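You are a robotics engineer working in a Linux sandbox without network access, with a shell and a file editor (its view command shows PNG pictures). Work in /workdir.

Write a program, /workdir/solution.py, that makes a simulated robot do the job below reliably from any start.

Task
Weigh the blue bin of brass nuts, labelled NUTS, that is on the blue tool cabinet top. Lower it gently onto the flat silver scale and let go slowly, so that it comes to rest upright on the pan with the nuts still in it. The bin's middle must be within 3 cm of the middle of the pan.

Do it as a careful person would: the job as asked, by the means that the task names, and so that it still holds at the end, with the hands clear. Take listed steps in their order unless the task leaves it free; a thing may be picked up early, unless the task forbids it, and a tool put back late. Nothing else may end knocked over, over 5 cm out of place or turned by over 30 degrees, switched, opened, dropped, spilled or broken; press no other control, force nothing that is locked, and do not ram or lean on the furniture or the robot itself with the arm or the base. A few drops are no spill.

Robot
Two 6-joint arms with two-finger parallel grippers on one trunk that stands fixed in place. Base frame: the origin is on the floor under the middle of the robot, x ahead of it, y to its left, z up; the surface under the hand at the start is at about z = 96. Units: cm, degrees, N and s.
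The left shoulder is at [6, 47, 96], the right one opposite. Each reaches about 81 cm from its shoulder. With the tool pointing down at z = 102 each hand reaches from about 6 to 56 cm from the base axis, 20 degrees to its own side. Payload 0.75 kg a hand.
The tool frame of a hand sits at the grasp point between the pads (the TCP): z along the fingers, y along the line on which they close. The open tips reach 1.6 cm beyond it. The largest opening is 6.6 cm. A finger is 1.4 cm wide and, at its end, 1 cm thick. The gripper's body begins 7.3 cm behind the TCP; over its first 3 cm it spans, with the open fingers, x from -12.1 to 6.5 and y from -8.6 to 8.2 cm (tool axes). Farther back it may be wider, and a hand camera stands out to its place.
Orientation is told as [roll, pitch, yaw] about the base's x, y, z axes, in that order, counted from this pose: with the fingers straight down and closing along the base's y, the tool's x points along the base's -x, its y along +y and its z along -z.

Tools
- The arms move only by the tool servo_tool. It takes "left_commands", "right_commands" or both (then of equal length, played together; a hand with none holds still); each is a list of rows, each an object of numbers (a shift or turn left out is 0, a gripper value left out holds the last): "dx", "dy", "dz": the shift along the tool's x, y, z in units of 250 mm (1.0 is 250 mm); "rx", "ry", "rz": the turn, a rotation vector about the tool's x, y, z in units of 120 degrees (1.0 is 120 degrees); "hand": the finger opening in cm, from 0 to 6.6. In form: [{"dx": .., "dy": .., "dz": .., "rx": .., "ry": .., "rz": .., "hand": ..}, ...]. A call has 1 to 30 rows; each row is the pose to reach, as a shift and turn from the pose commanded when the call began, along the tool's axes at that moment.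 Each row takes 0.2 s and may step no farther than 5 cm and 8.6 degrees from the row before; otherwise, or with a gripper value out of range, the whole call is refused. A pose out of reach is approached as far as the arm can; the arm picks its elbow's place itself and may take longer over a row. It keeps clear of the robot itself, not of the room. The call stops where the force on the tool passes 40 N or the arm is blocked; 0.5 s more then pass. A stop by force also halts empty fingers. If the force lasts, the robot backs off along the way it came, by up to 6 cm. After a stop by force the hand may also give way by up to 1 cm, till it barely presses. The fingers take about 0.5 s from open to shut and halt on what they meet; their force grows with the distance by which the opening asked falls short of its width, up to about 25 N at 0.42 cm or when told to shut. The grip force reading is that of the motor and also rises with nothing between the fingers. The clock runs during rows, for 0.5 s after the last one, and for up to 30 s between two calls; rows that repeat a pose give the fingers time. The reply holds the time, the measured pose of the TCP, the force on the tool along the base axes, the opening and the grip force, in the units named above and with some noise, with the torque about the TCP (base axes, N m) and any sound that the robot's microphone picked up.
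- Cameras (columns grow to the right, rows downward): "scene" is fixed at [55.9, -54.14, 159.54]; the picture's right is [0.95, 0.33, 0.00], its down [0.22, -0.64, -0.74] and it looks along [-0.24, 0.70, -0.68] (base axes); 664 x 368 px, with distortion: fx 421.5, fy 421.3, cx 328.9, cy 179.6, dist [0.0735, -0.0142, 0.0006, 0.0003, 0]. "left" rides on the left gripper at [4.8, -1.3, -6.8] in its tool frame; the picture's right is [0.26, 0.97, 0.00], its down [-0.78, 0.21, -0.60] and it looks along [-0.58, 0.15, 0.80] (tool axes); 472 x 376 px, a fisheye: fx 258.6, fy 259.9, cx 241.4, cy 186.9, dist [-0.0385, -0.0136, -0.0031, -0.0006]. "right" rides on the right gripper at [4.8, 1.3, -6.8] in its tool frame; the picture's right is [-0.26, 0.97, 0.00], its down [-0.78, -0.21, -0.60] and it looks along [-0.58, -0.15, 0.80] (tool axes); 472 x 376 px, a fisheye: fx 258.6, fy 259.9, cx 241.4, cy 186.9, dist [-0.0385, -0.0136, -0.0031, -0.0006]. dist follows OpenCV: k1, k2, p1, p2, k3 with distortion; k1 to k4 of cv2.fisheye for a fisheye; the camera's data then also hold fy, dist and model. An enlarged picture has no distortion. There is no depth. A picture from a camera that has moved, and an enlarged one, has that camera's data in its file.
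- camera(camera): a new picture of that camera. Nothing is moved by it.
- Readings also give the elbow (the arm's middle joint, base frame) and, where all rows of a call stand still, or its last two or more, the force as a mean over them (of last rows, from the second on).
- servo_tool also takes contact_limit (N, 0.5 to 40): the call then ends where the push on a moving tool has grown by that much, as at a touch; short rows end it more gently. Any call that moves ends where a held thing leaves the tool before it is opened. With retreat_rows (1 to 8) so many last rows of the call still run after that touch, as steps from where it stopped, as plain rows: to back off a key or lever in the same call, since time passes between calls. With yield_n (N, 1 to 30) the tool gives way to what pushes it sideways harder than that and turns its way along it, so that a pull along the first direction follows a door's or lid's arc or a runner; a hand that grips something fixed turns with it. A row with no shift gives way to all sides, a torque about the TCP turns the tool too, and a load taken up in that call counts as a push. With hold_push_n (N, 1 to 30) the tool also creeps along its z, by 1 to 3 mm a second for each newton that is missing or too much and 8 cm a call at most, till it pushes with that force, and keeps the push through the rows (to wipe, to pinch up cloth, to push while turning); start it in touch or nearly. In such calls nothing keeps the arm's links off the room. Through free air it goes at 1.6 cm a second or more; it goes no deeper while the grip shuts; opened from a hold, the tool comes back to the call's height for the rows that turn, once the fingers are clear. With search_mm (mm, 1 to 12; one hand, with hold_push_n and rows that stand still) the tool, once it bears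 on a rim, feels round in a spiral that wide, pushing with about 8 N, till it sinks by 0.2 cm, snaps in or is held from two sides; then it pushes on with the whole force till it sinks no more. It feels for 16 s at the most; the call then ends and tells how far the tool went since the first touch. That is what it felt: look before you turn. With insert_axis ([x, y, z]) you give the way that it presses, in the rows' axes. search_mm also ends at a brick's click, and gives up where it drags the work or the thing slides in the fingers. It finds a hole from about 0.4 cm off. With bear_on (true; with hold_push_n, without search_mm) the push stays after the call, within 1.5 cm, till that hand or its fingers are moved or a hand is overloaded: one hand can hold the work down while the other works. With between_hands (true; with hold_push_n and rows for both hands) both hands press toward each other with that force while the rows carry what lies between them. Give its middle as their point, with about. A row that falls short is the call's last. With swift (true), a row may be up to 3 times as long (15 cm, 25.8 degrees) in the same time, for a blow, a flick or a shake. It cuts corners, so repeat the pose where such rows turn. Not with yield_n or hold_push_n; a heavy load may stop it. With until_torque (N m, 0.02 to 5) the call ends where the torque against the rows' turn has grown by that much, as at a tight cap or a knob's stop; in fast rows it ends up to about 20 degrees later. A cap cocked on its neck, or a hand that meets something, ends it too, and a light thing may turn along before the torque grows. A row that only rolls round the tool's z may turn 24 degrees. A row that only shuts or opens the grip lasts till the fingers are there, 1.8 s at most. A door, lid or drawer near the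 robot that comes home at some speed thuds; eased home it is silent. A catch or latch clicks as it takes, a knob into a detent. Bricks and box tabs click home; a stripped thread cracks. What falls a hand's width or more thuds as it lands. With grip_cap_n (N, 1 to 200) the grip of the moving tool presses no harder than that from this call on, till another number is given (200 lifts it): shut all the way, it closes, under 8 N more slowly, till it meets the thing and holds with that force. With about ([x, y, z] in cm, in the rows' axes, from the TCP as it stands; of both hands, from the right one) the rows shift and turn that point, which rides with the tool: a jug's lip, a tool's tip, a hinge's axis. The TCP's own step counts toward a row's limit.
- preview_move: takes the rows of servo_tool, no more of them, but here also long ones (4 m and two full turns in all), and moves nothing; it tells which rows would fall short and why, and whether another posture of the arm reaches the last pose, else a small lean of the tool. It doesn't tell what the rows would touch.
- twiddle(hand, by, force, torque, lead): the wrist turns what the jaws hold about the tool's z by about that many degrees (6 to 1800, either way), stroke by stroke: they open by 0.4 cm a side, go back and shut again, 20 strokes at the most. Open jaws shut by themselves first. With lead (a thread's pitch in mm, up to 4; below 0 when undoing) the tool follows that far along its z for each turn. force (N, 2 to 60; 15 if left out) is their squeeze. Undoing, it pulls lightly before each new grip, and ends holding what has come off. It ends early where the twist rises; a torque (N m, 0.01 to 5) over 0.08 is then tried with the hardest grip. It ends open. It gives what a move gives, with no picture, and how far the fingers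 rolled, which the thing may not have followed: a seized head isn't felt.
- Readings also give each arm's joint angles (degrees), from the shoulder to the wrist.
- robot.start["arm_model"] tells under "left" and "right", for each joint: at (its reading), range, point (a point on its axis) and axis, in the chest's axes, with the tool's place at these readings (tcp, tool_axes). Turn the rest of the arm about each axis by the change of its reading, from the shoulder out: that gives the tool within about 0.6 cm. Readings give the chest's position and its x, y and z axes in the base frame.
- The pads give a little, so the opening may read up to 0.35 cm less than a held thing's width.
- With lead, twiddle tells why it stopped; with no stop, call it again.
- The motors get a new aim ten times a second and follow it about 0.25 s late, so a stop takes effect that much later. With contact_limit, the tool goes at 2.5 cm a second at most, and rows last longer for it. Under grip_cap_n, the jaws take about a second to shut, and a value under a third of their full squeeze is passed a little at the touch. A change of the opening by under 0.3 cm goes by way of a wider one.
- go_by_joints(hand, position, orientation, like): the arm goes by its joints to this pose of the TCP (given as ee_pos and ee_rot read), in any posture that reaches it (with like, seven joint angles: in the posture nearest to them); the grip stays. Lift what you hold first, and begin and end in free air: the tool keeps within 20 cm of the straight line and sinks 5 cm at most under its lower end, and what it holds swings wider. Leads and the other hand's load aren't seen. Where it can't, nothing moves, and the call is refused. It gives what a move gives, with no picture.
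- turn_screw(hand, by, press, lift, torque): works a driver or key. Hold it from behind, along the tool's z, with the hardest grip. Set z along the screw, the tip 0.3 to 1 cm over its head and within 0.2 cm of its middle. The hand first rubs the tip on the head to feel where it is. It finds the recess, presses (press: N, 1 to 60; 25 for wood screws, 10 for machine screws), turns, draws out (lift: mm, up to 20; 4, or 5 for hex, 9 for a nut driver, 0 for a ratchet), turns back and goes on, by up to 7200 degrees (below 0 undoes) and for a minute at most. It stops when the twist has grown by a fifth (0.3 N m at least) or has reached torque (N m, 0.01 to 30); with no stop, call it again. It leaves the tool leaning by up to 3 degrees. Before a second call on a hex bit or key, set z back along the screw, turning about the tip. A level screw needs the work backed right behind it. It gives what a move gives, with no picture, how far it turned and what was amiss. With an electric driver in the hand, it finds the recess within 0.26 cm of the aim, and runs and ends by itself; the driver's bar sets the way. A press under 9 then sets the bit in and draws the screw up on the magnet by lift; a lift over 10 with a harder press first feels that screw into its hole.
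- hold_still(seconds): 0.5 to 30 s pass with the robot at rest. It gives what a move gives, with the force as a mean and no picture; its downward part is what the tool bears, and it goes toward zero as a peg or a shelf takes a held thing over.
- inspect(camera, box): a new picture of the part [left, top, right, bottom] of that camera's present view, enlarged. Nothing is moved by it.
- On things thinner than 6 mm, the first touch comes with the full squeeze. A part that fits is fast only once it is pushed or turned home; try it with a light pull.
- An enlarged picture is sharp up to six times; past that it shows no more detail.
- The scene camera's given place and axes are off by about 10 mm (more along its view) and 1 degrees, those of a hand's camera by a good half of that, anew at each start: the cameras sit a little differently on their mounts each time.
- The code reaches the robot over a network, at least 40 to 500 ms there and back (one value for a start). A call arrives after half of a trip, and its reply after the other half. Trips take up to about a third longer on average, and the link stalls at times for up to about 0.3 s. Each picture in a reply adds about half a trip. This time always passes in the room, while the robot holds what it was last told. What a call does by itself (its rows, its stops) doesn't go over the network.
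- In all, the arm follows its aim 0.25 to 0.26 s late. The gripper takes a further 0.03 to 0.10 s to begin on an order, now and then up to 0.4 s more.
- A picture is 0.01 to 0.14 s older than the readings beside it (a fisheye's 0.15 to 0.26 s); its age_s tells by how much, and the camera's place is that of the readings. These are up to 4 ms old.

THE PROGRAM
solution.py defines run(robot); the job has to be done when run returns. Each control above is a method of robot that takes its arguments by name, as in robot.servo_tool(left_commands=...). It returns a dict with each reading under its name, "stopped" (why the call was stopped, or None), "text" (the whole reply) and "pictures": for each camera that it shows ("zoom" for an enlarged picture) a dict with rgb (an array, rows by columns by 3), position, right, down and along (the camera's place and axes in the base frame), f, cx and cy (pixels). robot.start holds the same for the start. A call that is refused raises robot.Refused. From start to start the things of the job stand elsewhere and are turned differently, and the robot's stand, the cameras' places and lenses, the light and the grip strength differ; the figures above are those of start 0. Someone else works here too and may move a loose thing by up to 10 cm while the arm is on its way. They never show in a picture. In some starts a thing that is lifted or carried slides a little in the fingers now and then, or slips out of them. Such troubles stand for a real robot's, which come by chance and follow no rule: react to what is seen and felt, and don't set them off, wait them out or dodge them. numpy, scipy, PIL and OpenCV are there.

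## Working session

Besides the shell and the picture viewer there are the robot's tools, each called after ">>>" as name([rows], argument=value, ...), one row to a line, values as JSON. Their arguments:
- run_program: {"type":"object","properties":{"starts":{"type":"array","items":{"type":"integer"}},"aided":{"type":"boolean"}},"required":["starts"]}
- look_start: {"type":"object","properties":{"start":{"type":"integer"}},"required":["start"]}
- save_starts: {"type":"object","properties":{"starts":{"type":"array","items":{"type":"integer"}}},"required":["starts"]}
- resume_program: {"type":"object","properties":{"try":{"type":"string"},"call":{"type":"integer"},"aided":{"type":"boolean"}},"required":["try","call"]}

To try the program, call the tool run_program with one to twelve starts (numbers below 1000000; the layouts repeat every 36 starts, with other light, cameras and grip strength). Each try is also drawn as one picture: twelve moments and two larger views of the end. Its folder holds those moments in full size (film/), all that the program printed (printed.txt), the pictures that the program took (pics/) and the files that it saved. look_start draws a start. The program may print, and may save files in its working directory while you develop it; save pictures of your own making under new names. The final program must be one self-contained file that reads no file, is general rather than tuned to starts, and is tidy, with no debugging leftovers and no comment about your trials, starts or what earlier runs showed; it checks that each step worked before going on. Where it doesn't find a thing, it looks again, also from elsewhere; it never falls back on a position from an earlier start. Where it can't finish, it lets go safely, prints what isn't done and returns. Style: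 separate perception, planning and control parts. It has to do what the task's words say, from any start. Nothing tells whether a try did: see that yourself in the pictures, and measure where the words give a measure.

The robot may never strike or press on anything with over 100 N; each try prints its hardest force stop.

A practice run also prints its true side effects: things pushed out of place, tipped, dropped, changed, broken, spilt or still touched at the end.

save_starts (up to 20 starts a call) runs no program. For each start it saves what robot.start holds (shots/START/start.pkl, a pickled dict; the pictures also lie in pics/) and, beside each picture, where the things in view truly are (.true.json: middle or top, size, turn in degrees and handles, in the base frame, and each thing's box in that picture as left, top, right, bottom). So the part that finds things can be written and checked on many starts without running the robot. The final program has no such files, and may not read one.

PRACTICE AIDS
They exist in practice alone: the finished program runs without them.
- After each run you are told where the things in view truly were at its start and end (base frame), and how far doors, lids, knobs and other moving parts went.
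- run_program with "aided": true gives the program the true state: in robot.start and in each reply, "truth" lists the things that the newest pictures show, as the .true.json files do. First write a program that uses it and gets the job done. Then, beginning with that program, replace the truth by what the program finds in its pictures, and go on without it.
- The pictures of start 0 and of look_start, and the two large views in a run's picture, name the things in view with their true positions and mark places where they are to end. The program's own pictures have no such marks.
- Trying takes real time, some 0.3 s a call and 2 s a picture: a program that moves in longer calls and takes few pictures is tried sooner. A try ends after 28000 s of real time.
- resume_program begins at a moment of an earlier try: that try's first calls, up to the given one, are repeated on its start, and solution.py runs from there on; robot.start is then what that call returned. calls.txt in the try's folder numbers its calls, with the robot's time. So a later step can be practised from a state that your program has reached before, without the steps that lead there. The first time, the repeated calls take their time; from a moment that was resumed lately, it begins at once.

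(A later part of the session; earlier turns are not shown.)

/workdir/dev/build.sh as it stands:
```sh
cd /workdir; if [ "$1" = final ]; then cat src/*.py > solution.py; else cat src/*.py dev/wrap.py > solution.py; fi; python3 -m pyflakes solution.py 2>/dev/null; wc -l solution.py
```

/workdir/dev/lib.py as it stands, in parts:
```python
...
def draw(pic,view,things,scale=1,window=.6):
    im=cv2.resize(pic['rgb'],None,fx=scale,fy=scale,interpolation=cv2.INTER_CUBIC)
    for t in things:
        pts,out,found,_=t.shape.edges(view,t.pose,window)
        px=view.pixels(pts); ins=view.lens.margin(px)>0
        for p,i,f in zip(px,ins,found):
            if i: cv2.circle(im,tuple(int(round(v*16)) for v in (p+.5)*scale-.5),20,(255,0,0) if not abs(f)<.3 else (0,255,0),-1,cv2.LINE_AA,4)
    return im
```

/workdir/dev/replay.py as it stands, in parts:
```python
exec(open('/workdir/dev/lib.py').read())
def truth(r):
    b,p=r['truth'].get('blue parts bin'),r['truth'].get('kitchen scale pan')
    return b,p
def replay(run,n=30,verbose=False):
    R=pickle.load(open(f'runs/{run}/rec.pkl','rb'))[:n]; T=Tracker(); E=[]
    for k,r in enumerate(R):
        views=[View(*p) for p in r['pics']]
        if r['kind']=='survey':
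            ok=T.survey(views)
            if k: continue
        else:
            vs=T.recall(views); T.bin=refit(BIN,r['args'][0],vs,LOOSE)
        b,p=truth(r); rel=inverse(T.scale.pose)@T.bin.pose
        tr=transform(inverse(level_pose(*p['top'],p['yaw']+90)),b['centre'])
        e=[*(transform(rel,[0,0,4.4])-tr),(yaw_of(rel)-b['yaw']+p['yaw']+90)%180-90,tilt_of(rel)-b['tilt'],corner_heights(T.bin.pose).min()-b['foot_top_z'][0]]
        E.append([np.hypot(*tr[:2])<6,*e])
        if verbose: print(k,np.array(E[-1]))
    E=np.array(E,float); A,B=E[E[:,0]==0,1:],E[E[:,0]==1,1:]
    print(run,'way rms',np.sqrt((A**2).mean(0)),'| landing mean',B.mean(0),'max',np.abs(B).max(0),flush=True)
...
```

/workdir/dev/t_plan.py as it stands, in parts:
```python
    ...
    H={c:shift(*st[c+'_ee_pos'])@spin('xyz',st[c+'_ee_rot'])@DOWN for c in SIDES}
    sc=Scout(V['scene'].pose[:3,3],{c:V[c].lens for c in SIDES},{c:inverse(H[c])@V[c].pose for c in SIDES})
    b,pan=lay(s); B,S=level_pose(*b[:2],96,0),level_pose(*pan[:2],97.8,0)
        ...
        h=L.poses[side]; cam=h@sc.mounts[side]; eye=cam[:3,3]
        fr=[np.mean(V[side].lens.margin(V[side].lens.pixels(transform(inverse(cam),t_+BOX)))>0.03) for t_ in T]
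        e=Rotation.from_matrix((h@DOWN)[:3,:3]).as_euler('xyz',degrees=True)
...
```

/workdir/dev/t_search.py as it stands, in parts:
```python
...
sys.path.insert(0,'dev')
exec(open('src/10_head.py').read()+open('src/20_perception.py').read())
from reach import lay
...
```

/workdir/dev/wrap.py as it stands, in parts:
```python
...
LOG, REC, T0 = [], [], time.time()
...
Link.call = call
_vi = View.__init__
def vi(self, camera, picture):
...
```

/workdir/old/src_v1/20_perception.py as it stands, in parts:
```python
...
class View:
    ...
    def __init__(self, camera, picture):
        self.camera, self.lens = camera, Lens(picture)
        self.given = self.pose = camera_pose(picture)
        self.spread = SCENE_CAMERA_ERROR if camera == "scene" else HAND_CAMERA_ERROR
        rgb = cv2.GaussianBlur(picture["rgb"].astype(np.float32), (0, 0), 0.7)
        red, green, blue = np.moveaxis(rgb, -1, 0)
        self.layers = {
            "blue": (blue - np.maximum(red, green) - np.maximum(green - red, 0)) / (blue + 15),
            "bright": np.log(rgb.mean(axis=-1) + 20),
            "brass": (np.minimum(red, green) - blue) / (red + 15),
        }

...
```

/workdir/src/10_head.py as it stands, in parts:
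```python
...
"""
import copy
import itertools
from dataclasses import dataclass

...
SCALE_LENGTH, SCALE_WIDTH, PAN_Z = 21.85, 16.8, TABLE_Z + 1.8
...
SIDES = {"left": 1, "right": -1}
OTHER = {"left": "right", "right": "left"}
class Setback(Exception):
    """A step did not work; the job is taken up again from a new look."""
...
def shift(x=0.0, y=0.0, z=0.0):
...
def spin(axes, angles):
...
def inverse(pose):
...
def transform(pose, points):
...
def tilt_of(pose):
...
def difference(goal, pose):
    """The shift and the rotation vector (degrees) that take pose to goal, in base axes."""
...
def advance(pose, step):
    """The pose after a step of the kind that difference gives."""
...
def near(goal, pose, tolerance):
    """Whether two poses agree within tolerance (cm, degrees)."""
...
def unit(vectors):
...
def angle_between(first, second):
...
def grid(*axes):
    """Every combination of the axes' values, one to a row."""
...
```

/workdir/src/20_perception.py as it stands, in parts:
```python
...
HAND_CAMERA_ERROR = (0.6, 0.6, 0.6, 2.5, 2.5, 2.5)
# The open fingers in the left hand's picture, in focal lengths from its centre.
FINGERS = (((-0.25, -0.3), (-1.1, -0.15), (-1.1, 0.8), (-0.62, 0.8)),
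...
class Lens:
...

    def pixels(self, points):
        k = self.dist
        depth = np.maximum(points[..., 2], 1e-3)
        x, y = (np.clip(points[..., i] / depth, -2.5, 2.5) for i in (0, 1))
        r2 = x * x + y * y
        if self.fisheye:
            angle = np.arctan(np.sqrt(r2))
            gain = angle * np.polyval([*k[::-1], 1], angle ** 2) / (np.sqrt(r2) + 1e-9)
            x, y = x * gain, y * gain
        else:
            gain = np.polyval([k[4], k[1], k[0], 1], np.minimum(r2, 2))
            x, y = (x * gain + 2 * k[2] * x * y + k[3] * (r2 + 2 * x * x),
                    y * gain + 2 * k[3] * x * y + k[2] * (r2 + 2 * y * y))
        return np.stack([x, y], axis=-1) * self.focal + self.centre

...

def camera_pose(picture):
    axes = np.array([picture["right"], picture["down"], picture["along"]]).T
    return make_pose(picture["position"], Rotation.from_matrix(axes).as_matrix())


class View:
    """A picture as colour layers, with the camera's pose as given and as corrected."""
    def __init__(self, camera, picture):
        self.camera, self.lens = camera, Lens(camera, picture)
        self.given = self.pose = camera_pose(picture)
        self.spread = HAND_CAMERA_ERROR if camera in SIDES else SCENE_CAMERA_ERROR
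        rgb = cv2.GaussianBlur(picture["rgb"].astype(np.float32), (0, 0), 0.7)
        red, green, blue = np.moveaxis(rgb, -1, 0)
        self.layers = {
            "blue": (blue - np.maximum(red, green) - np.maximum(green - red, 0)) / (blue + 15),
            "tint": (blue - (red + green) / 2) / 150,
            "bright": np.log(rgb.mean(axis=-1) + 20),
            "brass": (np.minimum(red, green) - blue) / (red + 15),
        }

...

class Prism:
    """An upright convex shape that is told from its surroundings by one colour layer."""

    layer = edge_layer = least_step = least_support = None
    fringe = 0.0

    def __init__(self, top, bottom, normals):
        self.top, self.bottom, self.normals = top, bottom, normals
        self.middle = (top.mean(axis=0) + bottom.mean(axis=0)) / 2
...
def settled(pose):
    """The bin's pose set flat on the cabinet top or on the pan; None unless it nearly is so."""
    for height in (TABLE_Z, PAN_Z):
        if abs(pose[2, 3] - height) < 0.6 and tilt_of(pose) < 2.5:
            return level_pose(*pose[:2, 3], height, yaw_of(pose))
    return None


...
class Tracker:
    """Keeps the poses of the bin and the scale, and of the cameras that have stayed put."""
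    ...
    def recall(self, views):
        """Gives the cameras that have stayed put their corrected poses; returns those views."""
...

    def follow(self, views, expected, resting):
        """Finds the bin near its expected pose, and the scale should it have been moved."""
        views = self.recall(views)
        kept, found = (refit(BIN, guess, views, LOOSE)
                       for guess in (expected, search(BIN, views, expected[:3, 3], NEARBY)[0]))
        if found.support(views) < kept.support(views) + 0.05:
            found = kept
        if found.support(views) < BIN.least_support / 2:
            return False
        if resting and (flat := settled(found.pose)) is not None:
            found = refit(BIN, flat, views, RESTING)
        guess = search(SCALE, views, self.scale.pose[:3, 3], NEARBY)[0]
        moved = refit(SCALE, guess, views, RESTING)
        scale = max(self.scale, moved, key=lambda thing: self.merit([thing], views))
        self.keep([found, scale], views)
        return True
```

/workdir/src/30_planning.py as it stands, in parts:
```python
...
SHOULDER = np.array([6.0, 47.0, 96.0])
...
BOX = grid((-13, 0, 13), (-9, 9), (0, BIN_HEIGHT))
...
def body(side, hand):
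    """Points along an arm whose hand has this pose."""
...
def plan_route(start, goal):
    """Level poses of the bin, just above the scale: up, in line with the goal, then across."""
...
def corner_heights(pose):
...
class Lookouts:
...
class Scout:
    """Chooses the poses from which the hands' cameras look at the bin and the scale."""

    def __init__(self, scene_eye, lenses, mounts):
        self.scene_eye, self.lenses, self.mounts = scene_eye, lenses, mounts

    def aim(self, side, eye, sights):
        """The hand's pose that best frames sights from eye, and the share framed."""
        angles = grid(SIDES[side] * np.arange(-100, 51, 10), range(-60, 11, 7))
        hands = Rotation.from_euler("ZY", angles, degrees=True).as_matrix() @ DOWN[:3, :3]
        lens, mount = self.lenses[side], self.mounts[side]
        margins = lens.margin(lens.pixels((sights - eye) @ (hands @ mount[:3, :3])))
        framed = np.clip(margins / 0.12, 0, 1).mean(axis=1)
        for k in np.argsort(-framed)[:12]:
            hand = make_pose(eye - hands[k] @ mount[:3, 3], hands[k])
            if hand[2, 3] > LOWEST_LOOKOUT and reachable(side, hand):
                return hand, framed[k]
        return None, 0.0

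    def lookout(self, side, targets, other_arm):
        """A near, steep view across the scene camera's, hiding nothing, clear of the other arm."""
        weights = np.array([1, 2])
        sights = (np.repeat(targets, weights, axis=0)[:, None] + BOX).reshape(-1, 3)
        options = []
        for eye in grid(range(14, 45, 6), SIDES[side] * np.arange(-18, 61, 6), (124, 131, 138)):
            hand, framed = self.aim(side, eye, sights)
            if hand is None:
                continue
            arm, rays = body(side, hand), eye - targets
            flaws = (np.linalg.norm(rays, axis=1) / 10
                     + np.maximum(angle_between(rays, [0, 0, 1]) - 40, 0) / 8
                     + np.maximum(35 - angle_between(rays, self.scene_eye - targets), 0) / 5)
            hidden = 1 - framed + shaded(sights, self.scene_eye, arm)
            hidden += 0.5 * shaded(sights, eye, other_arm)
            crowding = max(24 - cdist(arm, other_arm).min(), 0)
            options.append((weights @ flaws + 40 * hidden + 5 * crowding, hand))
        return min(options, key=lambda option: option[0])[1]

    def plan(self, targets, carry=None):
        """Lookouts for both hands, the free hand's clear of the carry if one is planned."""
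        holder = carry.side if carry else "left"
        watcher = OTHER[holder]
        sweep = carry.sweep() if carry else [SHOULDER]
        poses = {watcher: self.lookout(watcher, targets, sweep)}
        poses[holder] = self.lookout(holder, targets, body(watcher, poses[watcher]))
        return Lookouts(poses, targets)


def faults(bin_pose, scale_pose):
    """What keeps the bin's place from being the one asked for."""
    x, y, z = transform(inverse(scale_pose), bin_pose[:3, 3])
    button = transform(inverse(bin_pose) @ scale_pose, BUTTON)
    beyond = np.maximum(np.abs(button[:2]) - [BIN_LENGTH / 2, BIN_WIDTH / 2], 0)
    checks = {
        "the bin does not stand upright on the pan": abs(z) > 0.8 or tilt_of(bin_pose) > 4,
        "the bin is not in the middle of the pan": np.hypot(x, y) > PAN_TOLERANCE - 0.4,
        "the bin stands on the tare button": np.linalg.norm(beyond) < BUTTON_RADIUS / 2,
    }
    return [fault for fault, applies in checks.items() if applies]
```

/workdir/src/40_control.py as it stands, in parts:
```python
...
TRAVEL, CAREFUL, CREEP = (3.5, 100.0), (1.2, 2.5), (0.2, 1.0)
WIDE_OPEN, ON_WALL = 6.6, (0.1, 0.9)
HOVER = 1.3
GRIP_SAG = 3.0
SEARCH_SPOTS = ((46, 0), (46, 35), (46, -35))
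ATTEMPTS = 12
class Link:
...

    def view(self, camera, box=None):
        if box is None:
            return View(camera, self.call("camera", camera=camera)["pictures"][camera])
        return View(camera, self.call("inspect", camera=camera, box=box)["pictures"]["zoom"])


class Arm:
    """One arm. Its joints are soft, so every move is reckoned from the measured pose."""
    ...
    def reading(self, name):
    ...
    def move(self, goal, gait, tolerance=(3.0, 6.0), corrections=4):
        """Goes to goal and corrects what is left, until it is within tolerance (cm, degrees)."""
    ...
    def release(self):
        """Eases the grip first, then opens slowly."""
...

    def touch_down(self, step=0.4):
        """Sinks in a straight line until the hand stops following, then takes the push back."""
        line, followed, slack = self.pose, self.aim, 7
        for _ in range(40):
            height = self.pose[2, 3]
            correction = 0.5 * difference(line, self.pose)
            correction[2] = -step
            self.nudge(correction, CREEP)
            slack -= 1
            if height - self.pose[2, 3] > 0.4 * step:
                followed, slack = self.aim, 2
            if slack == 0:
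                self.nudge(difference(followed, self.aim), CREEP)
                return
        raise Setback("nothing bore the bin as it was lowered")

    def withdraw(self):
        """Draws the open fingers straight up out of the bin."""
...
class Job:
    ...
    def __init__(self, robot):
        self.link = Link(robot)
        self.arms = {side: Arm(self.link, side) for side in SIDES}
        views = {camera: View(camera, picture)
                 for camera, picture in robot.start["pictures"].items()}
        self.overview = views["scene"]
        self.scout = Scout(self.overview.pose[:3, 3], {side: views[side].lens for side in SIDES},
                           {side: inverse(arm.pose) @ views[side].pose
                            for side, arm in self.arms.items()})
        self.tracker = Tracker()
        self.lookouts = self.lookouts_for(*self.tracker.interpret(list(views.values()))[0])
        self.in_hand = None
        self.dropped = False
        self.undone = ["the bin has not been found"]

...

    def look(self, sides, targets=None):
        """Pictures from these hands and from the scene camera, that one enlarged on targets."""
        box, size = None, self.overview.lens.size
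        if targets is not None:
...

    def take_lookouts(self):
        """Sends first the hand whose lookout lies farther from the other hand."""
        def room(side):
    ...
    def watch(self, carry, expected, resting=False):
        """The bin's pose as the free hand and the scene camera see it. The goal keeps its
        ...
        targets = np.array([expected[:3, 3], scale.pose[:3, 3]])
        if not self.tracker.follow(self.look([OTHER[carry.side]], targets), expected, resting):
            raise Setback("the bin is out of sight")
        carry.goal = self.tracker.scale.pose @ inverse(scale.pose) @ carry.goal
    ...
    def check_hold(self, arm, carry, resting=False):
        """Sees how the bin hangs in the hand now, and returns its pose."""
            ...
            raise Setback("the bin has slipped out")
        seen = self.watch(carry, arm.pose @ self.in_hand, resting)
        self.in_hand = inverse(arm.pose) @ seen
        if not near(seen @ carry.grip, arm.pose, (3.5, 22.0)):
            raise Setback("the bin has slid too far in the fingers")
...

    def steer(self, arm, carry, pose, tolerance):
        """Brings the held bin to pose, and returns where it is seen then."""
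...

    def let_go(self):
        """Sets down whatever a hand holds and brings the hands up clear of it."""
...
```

View /workdir/dev/m.png

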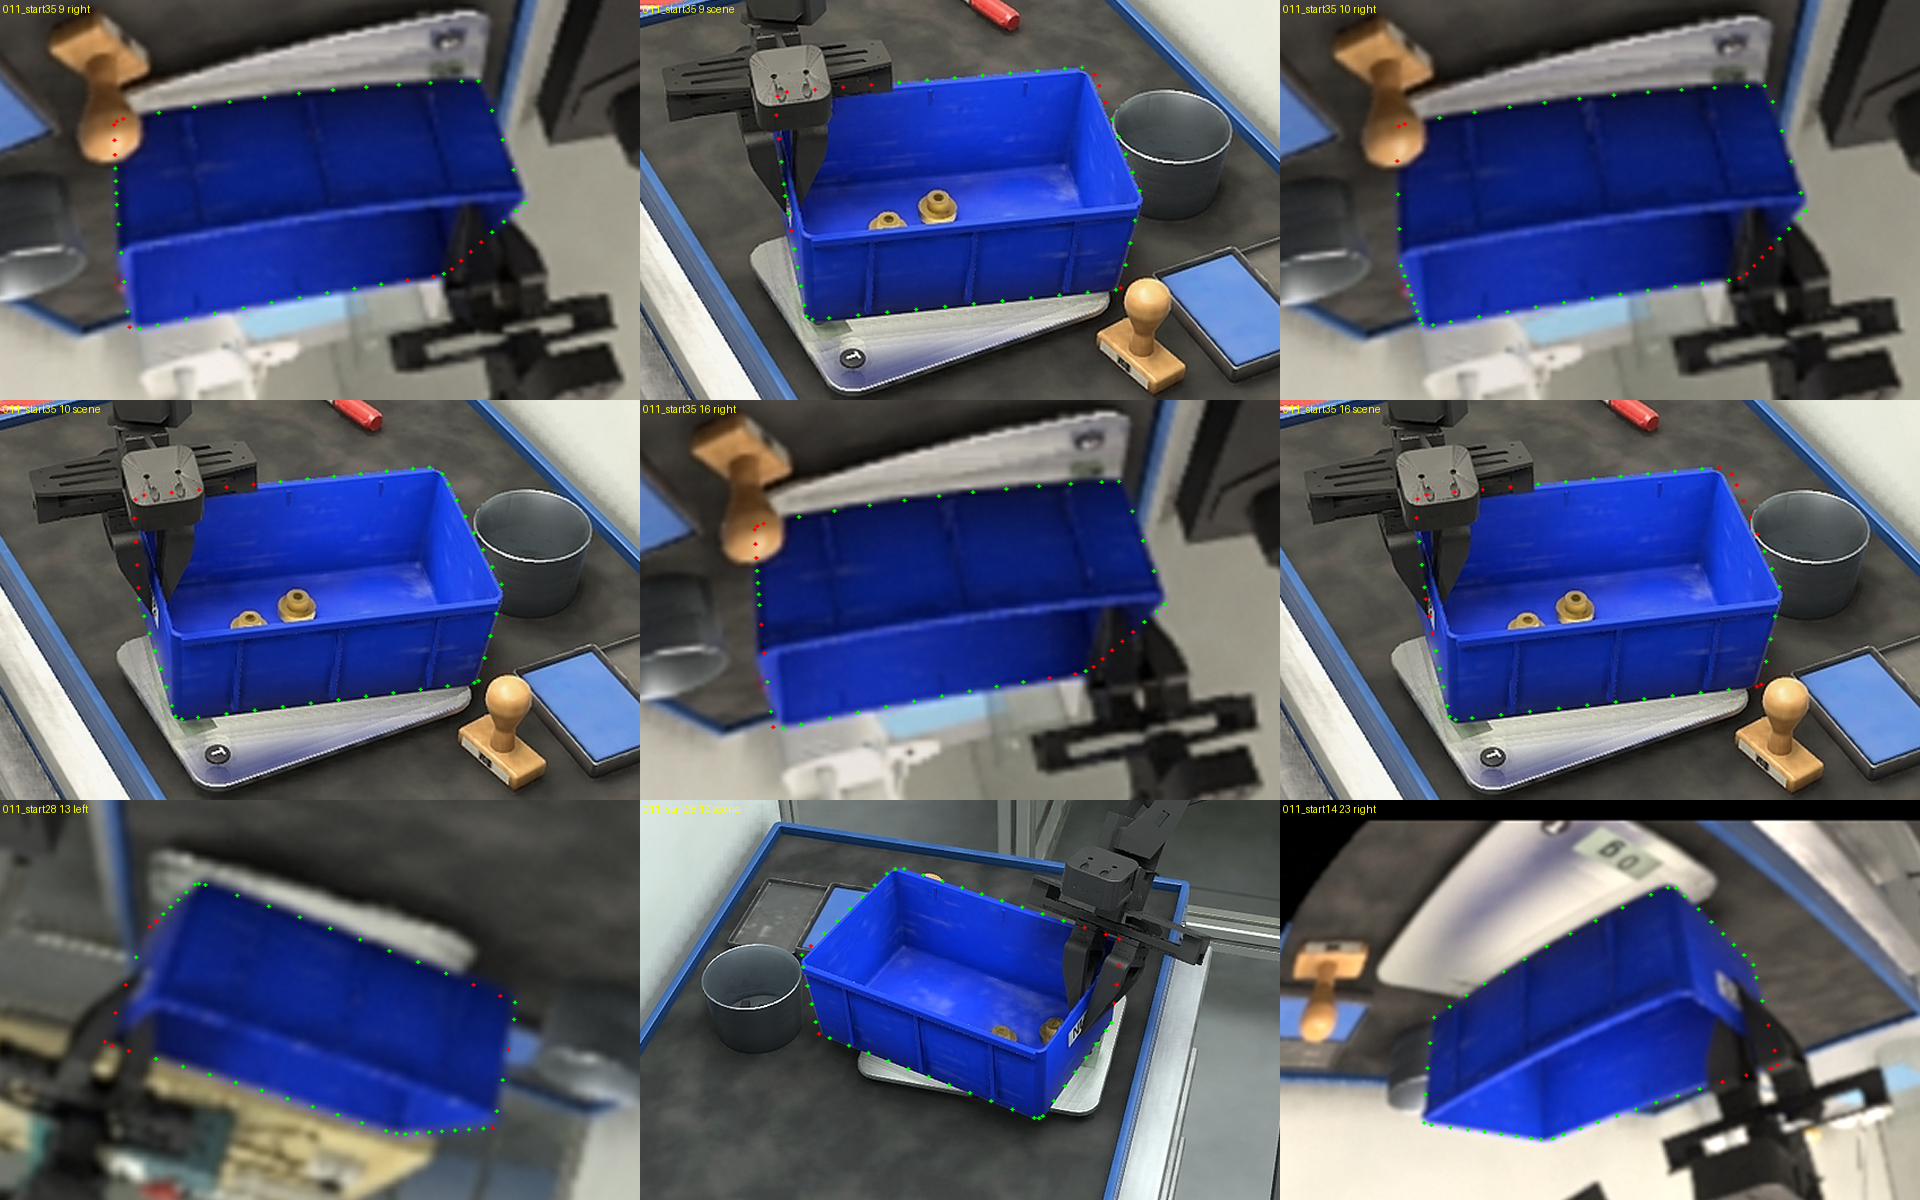

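```bash
cd /workdir; python3 - <<'E'
def sub(s,a,b):
    assert s.count(a)==1,(s.count(a),a); return s.replace(a,b)
s=open('src/20_perception.py').read()
i,j=s.index("# The open fingers in"),s.index("def camera_pose")
s=s[:i]+'''# What the left hand's camera has clear between and above its open fingers: directions in
# radians to the right of and below its axis. The right hand's has the mirror image.
CLEAR_FIELD = ((-0.74, -0.72), (0.74, -0.72), (0.92, -0.45), (0.92, 0.25), (0.36, -0.15),
               (0.24, -0.08), (0.33, 0.72), (-0.6, 0.72), (-0.25, -0.3), (-0.92, -0.18),
               (-0.92, -0.45))
# Balls that cover a hand with shut fingers: how far along the tool's z, and the radius.
HAND_BALLS = ((0.5, 1.8), (-1.5, 2.4), (-4.0, 3.4), (-7.0, 4.5))
WORK_AREA_MIDDLE, WORK_AREA_EXTENT = (48.0, 0.0), (21, 81)
NEARBY = (12, 12)


@functools.cache
def field_margins():
    corners = np.rint(100 * np.array(CLEAR_FIELD) + 100).astype(np.int32)
    field = cv2.fillPoly(np.zeros((201, 201), np.uint8), [corners], 1)
    return cv2.distanceTransform(field, cv2.DIST_L2, 3) / 100


def clear_margin(side, points):
    """How far (radians) points in a hand camera's frame lie inside its clear field."""
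    radius = np.hypot(points[..., 0], points[..., 1]) + 1e-9
    gain = np.arctan2(radius, points[..., 2]) / radius
    column, row = (np.clip(100.5 + 100 * gain * offset, 0, 200).astype(int)
                   for offset in (SIDES[side] * points[..., 0], points[..., 1]))
    return field_margins()[row, column]


class Lens:
    """Maps points in a camera's frame to its pixels."""

    def __init__(self, picture):
        self.focal = np.array([picture["f"], picture.get("fy", picture["f"])])
        self.centre = np.array([picture["cx"], picture["cy"]])
        self.size = np.array(picture["rgb"].shape[1::-1])
        self.fisheye = picture.get("model") == "fisheye"
        self.dist = np.asarray(picture.get("dist", np.zeros(5)))

    def pixels(self, points):
        k = self.dist
        depth = np.maximum(points[..., 2], 1e-3)
        x, y = (np.clip(points[..., i] / depth, -2.5, 2.5) for i in (0, 1))
        r2 = x * x + y * y
        if self.fisheye:
            angle = np.arctan(np.sqrt(r2))
            gain = angle * np.polyval([*k[::-1], 1], angle ** 2) / (np.sqrt(r2) + 1e-9)
            x, y = x * gain, y * gain
        else:
            gain = np.polyval([k[4], k[1], k[0], 1], np.minimum(r2, 2))
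            x, y = (x * gain + 2 * k[2] * x * y + k[3] * (r2 + 2 * x * x),
                    y * gain + 2 * k[3] * x * y + k[2] * (r2 + 2 * y * y))
        return np.stack([x, y], axis=-1) * self.focal + self.centre

    def box(self, points, margin):
        """The part of the picture round these points, or None if it is not worth enlarging."""
        pixels, margin = self.pixels(points), self.focal * np.radians(margin)
        corners = np.clip([pixels.min(axis=0) - margin, pixels.max(axis=0) + margin], 0, self.size)
        share = (corners[1] - corners[0]) / self.size
        return corners.astype(int).ravel().tolist() if 0.1 < share.min() <= share.max() < 0.8 else None


'''+s[j:]
s=sub(s,"camera, Lens(camera, picture)","camera, Lens(picture)")
i,j=s.index("    def pixels(self, points):\n        return self.lens"),s.index("class Prism")
s=s[:i]+'''    def blank_out(self, hand):
        """Marks as unknown what the fingers of a hand at this pose may hide."""
        hidden = np.zeros(self.lens.size[::-1], np.uint8)
        sphere = unit(grid((-1, 0.01, 1), (-1, 0, 1), (-1, 0, 1)))
        for along, radius in HAND_BALLS:
            ball = transform(inverse(self.pose) @ hand, radius * sphere + [0, 0, along])
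            cv2.fillConvexPoly(hidden, cv2.convexHull(self.lens.pixels(ball).astype(np.int32)), 1)
        self.layers = {name: np.where(hidden, np.nan, layer) for name, layer in self.layers.items()}

    def sample(self, layer, points):
        """The layer where base-frame points appear, NaN where the picture cannot show them."""
        points = transform(inverse(self.pose), points)
        pixels = self.lens.pixels(points)
        values = ndimage.map_coordinates(self.layers[layer], [pixels[..., 1], pixels[..., 0]],
                                         order=1, cval=np.nan)
        if self.camera in SIDES:
            values[clear_margin(self.camera, points) == 0] = np.nan
        return values


'''+s[j:]
s=sub(s,"abs(pose[2, 3] - height) < 0.6 and tilt_of(pose) < 2.5","abs(pose[2, 3] - height) < 0.8 and tilt_of(pose) < 3.5")
s=sub(s,"def follow(self, views, expected, resting):","def follow(self, views, expected, hand, resting):")
s=sub(s,"        views = self.recall(views)\n","        views = self.recall(views)\n        for view in views:\n            view.blank_out(hand)\n")
open('src/20_perception.py','w').write(s)

s=open('src/10_head.py').read()
s=sub(s,"import copy\n","import copy\nimport functools\n")
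open('src/10_head.py','w').write(s)

s=open('src/30_planning.py').read()
s=sub(s,'''    def __init__(self, scene_eye, lenses, mounts):
        self.scene_eye, self.lenses, self.mounts = scene_eye, lenses, mounts''','''    def __init__(self, scene_eye, mounts):
        self.scene_eye, self.mounts = scene_eye, mounts''')
s=sub(s,'''        lens, mount = self.lenses[side], self.mounts[side]
        margins = lens.margin(lens.pixels((sights - eye) @ (hands @ mount[:3, :3])))''','''        mount = self.mounts[side]
        margins = clear_margin(side, (sights - eye) @ (hands @ mount[:3, :3]))''')
s=sub(s,"grid(range(14, 45, 6), SIDES[side] * np.arange(-18, 61, 6), (124, 131, 138))","grid(range(8, 33, 6), SIDES[side] * np.arange(-18, 49, 6), range(124, 143, 6))")
s=sub(s,"np.linalg.norm(rays, axis=1) / 10","np.linalg.norm(rays, axis=1) / 16")
s=sub(s,"np.maximum(35 - angle_between(rays, self.scene_eye - targets), 0) / 5","np.maximum(45 - angle_between(rays, self.scene_eye - targets), 0) / 5")
open('src/30_planning.py','w').write(s)

s=open('src/40_control.py').read()
s=sub(s,"HOVER = 1.3\nGRIP_SAG = 3.0\n","GRIP_SAG, LANDING_PITCH, HOP = 3.0, 1.0, 2.5\n")
s=sub(s,'''    def view(self, camera, box=None):''','''    def view(self, camera, box):''')
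s=sub(s,'''    def touch_down(self, step=0.4):
        """Sinks in a straight line until the hand stops following, then takes the push back."""
        line, followed, slack = self.pose, self.aim, 7
''','''    def touch_down(self, goal=None, step=0.4):
        """Sinks toward goal, or straight down, until the hand stops following; then eases off."""
        line = self.pose if goal is None else goal
        followed, slack = self.aim, 7
''')
s=sub(s,'''            correction = 0.5 * difference(line, self.pose)
            correction[2] = -step
''','''            correction = np.clip(0.5 * difference(line, self.pose), -NUDGE, NUDGE)
            correction[2] = -step
''')
s=sub(s,"WIDE_OPEN, ON_WALL","NUDGE = np.repeat([0.4, 0.8], 3)\nWIDE_OPEN, ON_WALL")
i,j=s.index("        self.overview = views"),s.index("        self.tracker = Tracker()")
s=s[:i]+'''        self.lenses = {camera: view.lens for camera, view in views.items()}
        self.scene_pose = views["scene"].pose
        self.mounts = {side: inverse(arm.pose) @ views[side].pose for side, arm in self.arms.items()}
        self.scout = Scout(self.scene_pose[:3, 3], self.mounts)
'''+s[j:]
i,j=s.index("    def look(self"),s.index("    def take_lookouts")
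s=s[:i]+'''    def frame(self, camera, targets):
        """The box of this camera's picture to enlarge on targets, if any."""
        if targets is None:
            return None
        pose, margin = self.scene_pose, 3.0
        if camera in SIDES:
            pose, margin = self.arms[camera].pose @ self.mounts[camera], 6.0
        sights = (targets[:, None] + BOX * [1.15, 1.3, 1]).reshape(-1, 3)
        return self.lenses[camera].box(transform(inverse(pose), sights), margin)

    def look(self, sides, targets=None):
        """Pictures from these hands and from the scene camera."""
        return [self.link.view(camera, self.frame(camera, targets)) for camera in (*sides, "scene")]

'''+s[j:]
s=sub(s,'''        if not self.tracker.follow(self.look([OTHER[carry.side]], targets), expected, resting):
''','''        views = self.look([OTHER[carry.side]], targets)
        if not self.tracker.follow(views, expected, self.arms[carry.side].pose, resting):
''')
s=sub(s,'''        seen = self.watch(carry, arm.pose @ self.in_hand, resting)
        self.in_hand = inverse(arm.pose) @ seen
''','''        expected = arm.pose @ self.in_hand
        seen = self.watch(carry, expected, resting)
        trust = 0.6 if near(seen, expected, (1.0, 4.0)) and not resting else 1.0
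        self.in_hand = inverse(arm.pose) @ advance(expected, trust * difference(seen, expected))
''')
i,j=s.index("    def steer("),s.index("    def let_go")
s=s[:i]+'''    def steer(self, arm, carry, pose):
        """Brings the held bin to pose, until it is seen near it with no corner hanging low."""
        for _ in range(4):
            arm.move(pose @ inverse(self.in_hand), CAREFUL, (0.6, 1.5), corrections=3)
            seen = self.check_hold(arm, carry)
            if near(seen, pose, (1.2, 4.0)) and corner_heights(seen).min() > PAN_Z + 1.0:
                return
        raise Setback("the bin could not be kept on its route")

    def convey(self, arm, carry):
        route = plan_route(carry.start, carry.goal)
        self.steer(arm, carry, route[0])
        while len(route) > 1:
            self.steer(arm, carry, route[1])
            route = plan_route(route[1], carry.goal)

    def set_down(self, arm, carry):
        """Lowers the bin and lets go, once it is seen to sit flat at the goal."""
        for tolerance in (0.6, 0.7, 0.8, 1.0):
            arm.touch_down(carry.goal @ spin("y", LANDING_PITCH) @ inverse(self.in_hand))
            seen = self.check_hold(arm, carry, resting=True)
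            if near(seen, carry.goal, (tolerance, 4 * tolerance)) and tilt_of(seen) < 1.0:
                arm.release()
                self.in_hand = None
                arm.withdraw()
                return
            arm.move(shift(z=HOP) @ carry.goal @ inverse(self.in_hand), CREEP, (0.6, 1.5))
        raise Setback("the bin could not be seated at its goal")

'''+s[j:]
open('src/40_control.py','w').write(s)

s=open('dev/wrap.py').read()
s=sub(s,"_vi = View.__init__","""_play = Arm.play
def play(self, aims, openings):
    _play(self, aims, openings); LOG[-1] += f' lag {difference(self.aim, self.pose).round(1)} F {self.reading("force")}'
Arm.play = play
_vi = View.__init__""")
open('dev/wrap.py','w').write(s)
s=open('dev/lib.py').read()
s=sub(s,"px=view.pixels(pts); ins=view.lens.margin(px)>0","px=view.pixels(pts); ins=np.isfinite(view.sample('blue',pts))")
s+="View.pixels=lambda self,p:self.lens.pixels(transform(inverse(self.pose),p))\n"
open('dev/lib.py','w').write(s)
s=open('dev/t_plan.py').read()
s=sub(s,"{c:V[c].lens for c in SIDES},","")
s=sub(s,"V[side].lens.margin(V[side].lens.pixels(transform(inverse(cam),t_+BOX)))","clear_margin(side,transform(inverse(cam),t_+BOX))")
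open('dev/t_plan.py','w').write(s)
s=open('dev/replay.py').read()
s=sub(s,"vs=T.recall(views); T.bin","vs=T.recall(views); [v.blank_out(r['args'][1]) for v in vs if len(r['args'])>2 and MASK]; T.bin")
s=sub(s,"def truth(r)","MASK=True\ndef truth(r)")
open('dev/replay.py','w').write(s)
E
export OMP_NUM_THREADS=1; python3 dev/t_plan.py 0 > /tmp/a.txt 2>&1 & python3 dev/t_plan.py 1 > /tmp/b.txt 2>&1; wait; cat /tmp/a.txt /tmp/b.txt | sort -n | cut -d'|' -f1,2 | sed -E 's/bin .* cam/cam/'; sh dev/build.sh
```

```text
 0 cam [ 56 -54 160] l | [ 8 -36 136] z134 p-39 y70 fr [1 0.9] tri [35 49] r [74 55] sh [0 0] room 35 
 1 cam [-31 36 155] l | [ 32 -30 130] z125 p-18 y90 fr [1 0.8] tri [70 69] r [69 42] sh [0 0] room 25 
 2 cam [-18 51 196] r | [ 32 48 124] z124 p-53 y-90 fr [0.8 1 ] tri [33 37] r [44 71] sh [0.1 0 ] room 29 
 3 cam [-14 19 182] l | [ 32 -24 130] z129 p-46 y100 fr [0.9 0.9] tri [52 53] r [67 50] sh [0 0] room 37 
 4 cam [-14 73 162] l | [ 32 -42 130] z129 p-46 y90 fr [1 0.9] tri [90 84] r [69 51] sh [0 0] room 36 
 5 cam [ -7 73 175] l | [ 32 -36 130] z125 p-18 y90 fr [0.8 0.8] tri [88 78] r [61 40] sh [0 0] room 24 
 6 cam [-33 88 202] l | [ 32 -42 130] z125 p-18 y90 fr [1 0.8] tri [90 78] r [68 42] sh [0 0] room 27 
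 7 cam [ -2 64 185] r | [ 32 48 124] z124 p-53 y-90 fr [0.8 1 ] tri [22 27] r [46 75] sh [0.3 0 ] room 30 
 8 cam [ 73 76 211] r | [ 8 12 130] z129 p-46 y-50 fr [0.9 1 ] tri [56 47] r [54 64] sh [0 0] room 26 
 9 cam [ 1 74 159] r | [ 32 48 124] z124 p-53 y-90 fr [1 1] tri [15 17] r [53 84] sh [0.7 0 ] room 38 
10 cam [ 58 -57 165] r | [ 32 30 130] z129 p-46 y-90 fr [0.8 1 ] tri [84 88] r [48 62] sh [0 0] room 27 
11 cam [-35 72 212] l | [ 32 -36 130] z126 p-25 y80 fr [1 0.8] tri [77 66] r [73 43] sh [0 0] room 26 
12 cam [-27 87 206] l | [ 32 -36 130] z125 p-18 y90 fr [1 0.8] tri [87 73] r [64 41] sh [0 0] room 25 
13 cam [-45 112 224] l | [ 26 -36 136] z134 p-39 y80 fr [1 0.9] tri [80 67] r [73 53] sh [0 0] room 34 
14 cam [ 36 -62 181] l | [ 8 -12 124] z124 p-53 y60 fr [1 0.9] tri [30 46] r [68 45] sh [0 0] room 24 
15 cam [ 54 -68 173] l | [ 14 -18 136] z134 p-39 y70 fr [1 0.9] tri [30 46] r [73 53] sh [0 0] room 27 
16 cam [-11 67 172] l | [ 32 -42 130] z129 p-46 y80 fr [1 0.9] tri [83 80] r [75 51] sh [0 0] room 36 
17 cam [ 63 -76 155] l | [ 8 -24 136] z134 p-39 y70 fr [1 0.9] tri [39 58] r [73 54] sh [0 0] room 29 
18 cam [ 52 74 170] r | [ 8 12 130] z129 p-46 y-50 fr [0.9 1 ] tri [59 41] r [53 62] sh [0 0] room 26 
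19 cam [ 75 -51 195] l | [ 8 -24 136] z134 p-39 y70 fr [1 0.9] tri [44 56] r [71 56] sh [0 0] room 32 
20 cam [ -8 63 181] l | [ 32 -42 130] z128 p-39 y90 fr [0.9 0.9] tri [83 77] r [72 46] sh [0 0] room 30 
21 cam [ 26 65 153] l | [ 32 -42 130] z129 p-46 y80 fr [1 0.9] tri [95 96] r [73 51] sh [0 0] room 38 
22 cam [ 66 -49 146] l | [ 14 -24 136] z134 p-39 y50 fr [1 0.9] tri [43 54] r [66 55] sh [0 0] room 31 
23 cam [ 90 -64 166] l | [ 20 -24 136] z134 p-39 y60 fr [0.9 1 ] tri [46 57] r [68 57] sh [0 0] room 34 
24 cam [ 58 -36 172] l | [ 14 -12 130] z128 p-39 y40 fr [1 0.9] tri [45 55] r [55 50] sh [0 0] room 26 
25 cam [ 73 -37 155] l | [ 20 -24 136] z134 p-39 y60 fr [1 0.8] tri [43 52] r [65 52] sh [0 0] room 29 
26 cam [ 56 -76 200] r | [ 32  6 124] z125 p-60 y-90 fr [1 1] tri [79 77] r [64 76] sh [0 0] room 48 
27 cam [ 59 -59 178] l | [ 14 -12 124] z124 p-53 y70 fr [1 0.9] tri [38 48] r [60 45] sh [0 0] room 27 
28 cam [ 23 61 181] r | [ 8 18 124] z124 p-53 y-50 fr [0.9 1 ] tri [40 29] r [50 63] sh [0 0] room 26 
29 cam [ 89 -60 177] l | [ 26 -24 130] z129 p-46 y80 fr [1 0.9] tri [41 51] r [67 50] sh [0 0] room 31 
30 cam [ 34 71 148] l | [ 26 -42 136] z134 p-39 y80 fr [1 1] tri [98 98] r [78 58] sh [0 0] room 41 
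31 cam [ 72 -40 168] l | [ 20 -24 136] z133 p-32 y50 fr [1 1] tri [44 52] r [61 52] sh [0 0] room 30 
32 cam [ 84 -81 173] r | [ 32 30 130] z129 p-46 y-90 fr [0.8 1 ] tri [ 93 100] r [47 59] sh [0 0] room 26 
33 cam [ 60 -48 166] r | [ 32 36 130] z125 p-18 y-90 fr [0.8 0.9] tri [79 86] r [43 63] sh [0 0] room 24 
34 cam [ 45 -30 182] l | [ 32 -48 124] z124 p-53 y90 fr [1 1] tri [40 44] r [68 52] sh [0 0] room 40 
35 cam [ -4 -86 192] l | [ 8 -6 124] z123 p-46 y40 fr [1 1] tri [25 36] r [56 48] sh [0.1 0 ] room 26 
1064 solution.py
```

```bash
cd /workdir; python3 - <<'E'
def sub(s,a,b):
    assert s.count(a)==1,(s.count(a),a); return s.replace(a,b)
s=open('src/30_planning.py').read()
s=sub(s,'''    def lookout(self, side, targets, other_arm):''','''    def lookout(self, side, targets, other_arm, farthest):''')
s=sub(s,"        for eye in grid(range(8, 33, 6), SIDES[side] * np.arange(-18, 49, 6), range(124, 143, 6)):","        across = SIDES[side] * np.arange(-18, 49, 6)\n        for eye in grid(range(8, farthest + 1, 6), across, range(124, 143, 6)):")
i,j=s.index("    def plan(self"),s.index("def faults")
s=s[:i]+'''    def plan(self, targets, carry=None):
        """Lookouts for both hands: clear of the carry if one is planned, else well back."""
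        holder, sweep, farthest = (carry.side, carry.sweep(), 44) if carry else ("left", [SHOULDER], 26)
        watcher = OTHER[holder]
        poses = {watcher: self.lookout(watcher, targets, sweep, farthest)}
        poses[holder] = self.lookout(holder, targets, body(watcher, poses[watcher]), farthest)
        return Lookouts(poses, targets)


'''+s[j:]
open('src/30_planning.py','w').write(s)
E
export OMP_NUM_THREADS=1; python3 dev/t_plan.py 0 > /tmp/a.txt 2>&1 & python3 dev/t_plan.py 1 > /tmp/b.txt 2>&1; wait; cat /tmp/a.txt /tmp/b.txt | sort -n | sed -E 's/bin .* cam/cam/' | grep -E '^ ?(2|7|9|26|28|35|0) '; sh dev/build.sh
```

```text
 0 cam [ 56 -54 160] l | [ 8 -36 136] z134 p-39 y70 fr [1 0.9] tri [35 49] r [74 55] sh [0 0] room 35 | [ 20 30 130] z124 p-4 y-70 fr [0.8 1 ] tri [75 91] r [41 59] sh [0 0] 1.2s
 2 cam [-18 51 196] r | [ 44 48 124] z125 p-60 y-100 fr [0.5 1 ] tri [44 43] r [44 70] sh [0 0] room 33 | [ 32 -42 130] z125 p-18 y90 fr [1 0.8] tri [77 68] r [66 42] sh [0 0] 1.2s
 7 cam [ -2 64 185] r | [ 44 48 124] z125 p-60 y-100 fr [0.6 1 ] tri [31 32] r [45 74] sh [0.2 0 ] room 32 | [ 26 -42 130] z125 p-18 y80 fr [1 0.8] tri [82 71] r [67 41] sh [0 0] 1.2s
 9 cam [ 1 74 159] r | [ 44 48 124] z125 p-60 y-100 fr [0.8 1 ] tri [27 24] r [51 83] sh [0.2 0 ] room 40 | [ 20 -42 130] z124 p-11 y70 fr [1 0.8] tri [90 70] r [63 40] sh [0 0] 1.2s
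26 cam [ 56 -76 200] r | [ 38 12 124] z125 p-60 y-90 fr [1 1] tri [81 78] r [67 81] sh [0 0] room 53 | [ 20 -48 136] z132 p-25 y10 fr [1 0.9] tri [44 47] r [54 49] sh [0 0] 1.2s
28 cam [ 23 61 181] r | [ 8 18 124] z124 p-53 y-50 fr [0.9 1 ] tri [40 29] r [50 63] sh [0 0] room 26 | [ 32 -42 130] z124 p-11 y80 fr [1 0.8] tri [84 72] r [62 40] sh [0 0] 1.2s
35 cam [ -4 -86 192] l | [ 44 -48 124] z125 p-60 y100 fr [1 1] tri [26 27] r [76 60] sh [0 0] room 52 | [ 14 30 136] z133 p-32 y-40 fr [0.9 1 ] tri [54 67] r [52 56] sh [0 0] 1.2s
1064 solution.py
```

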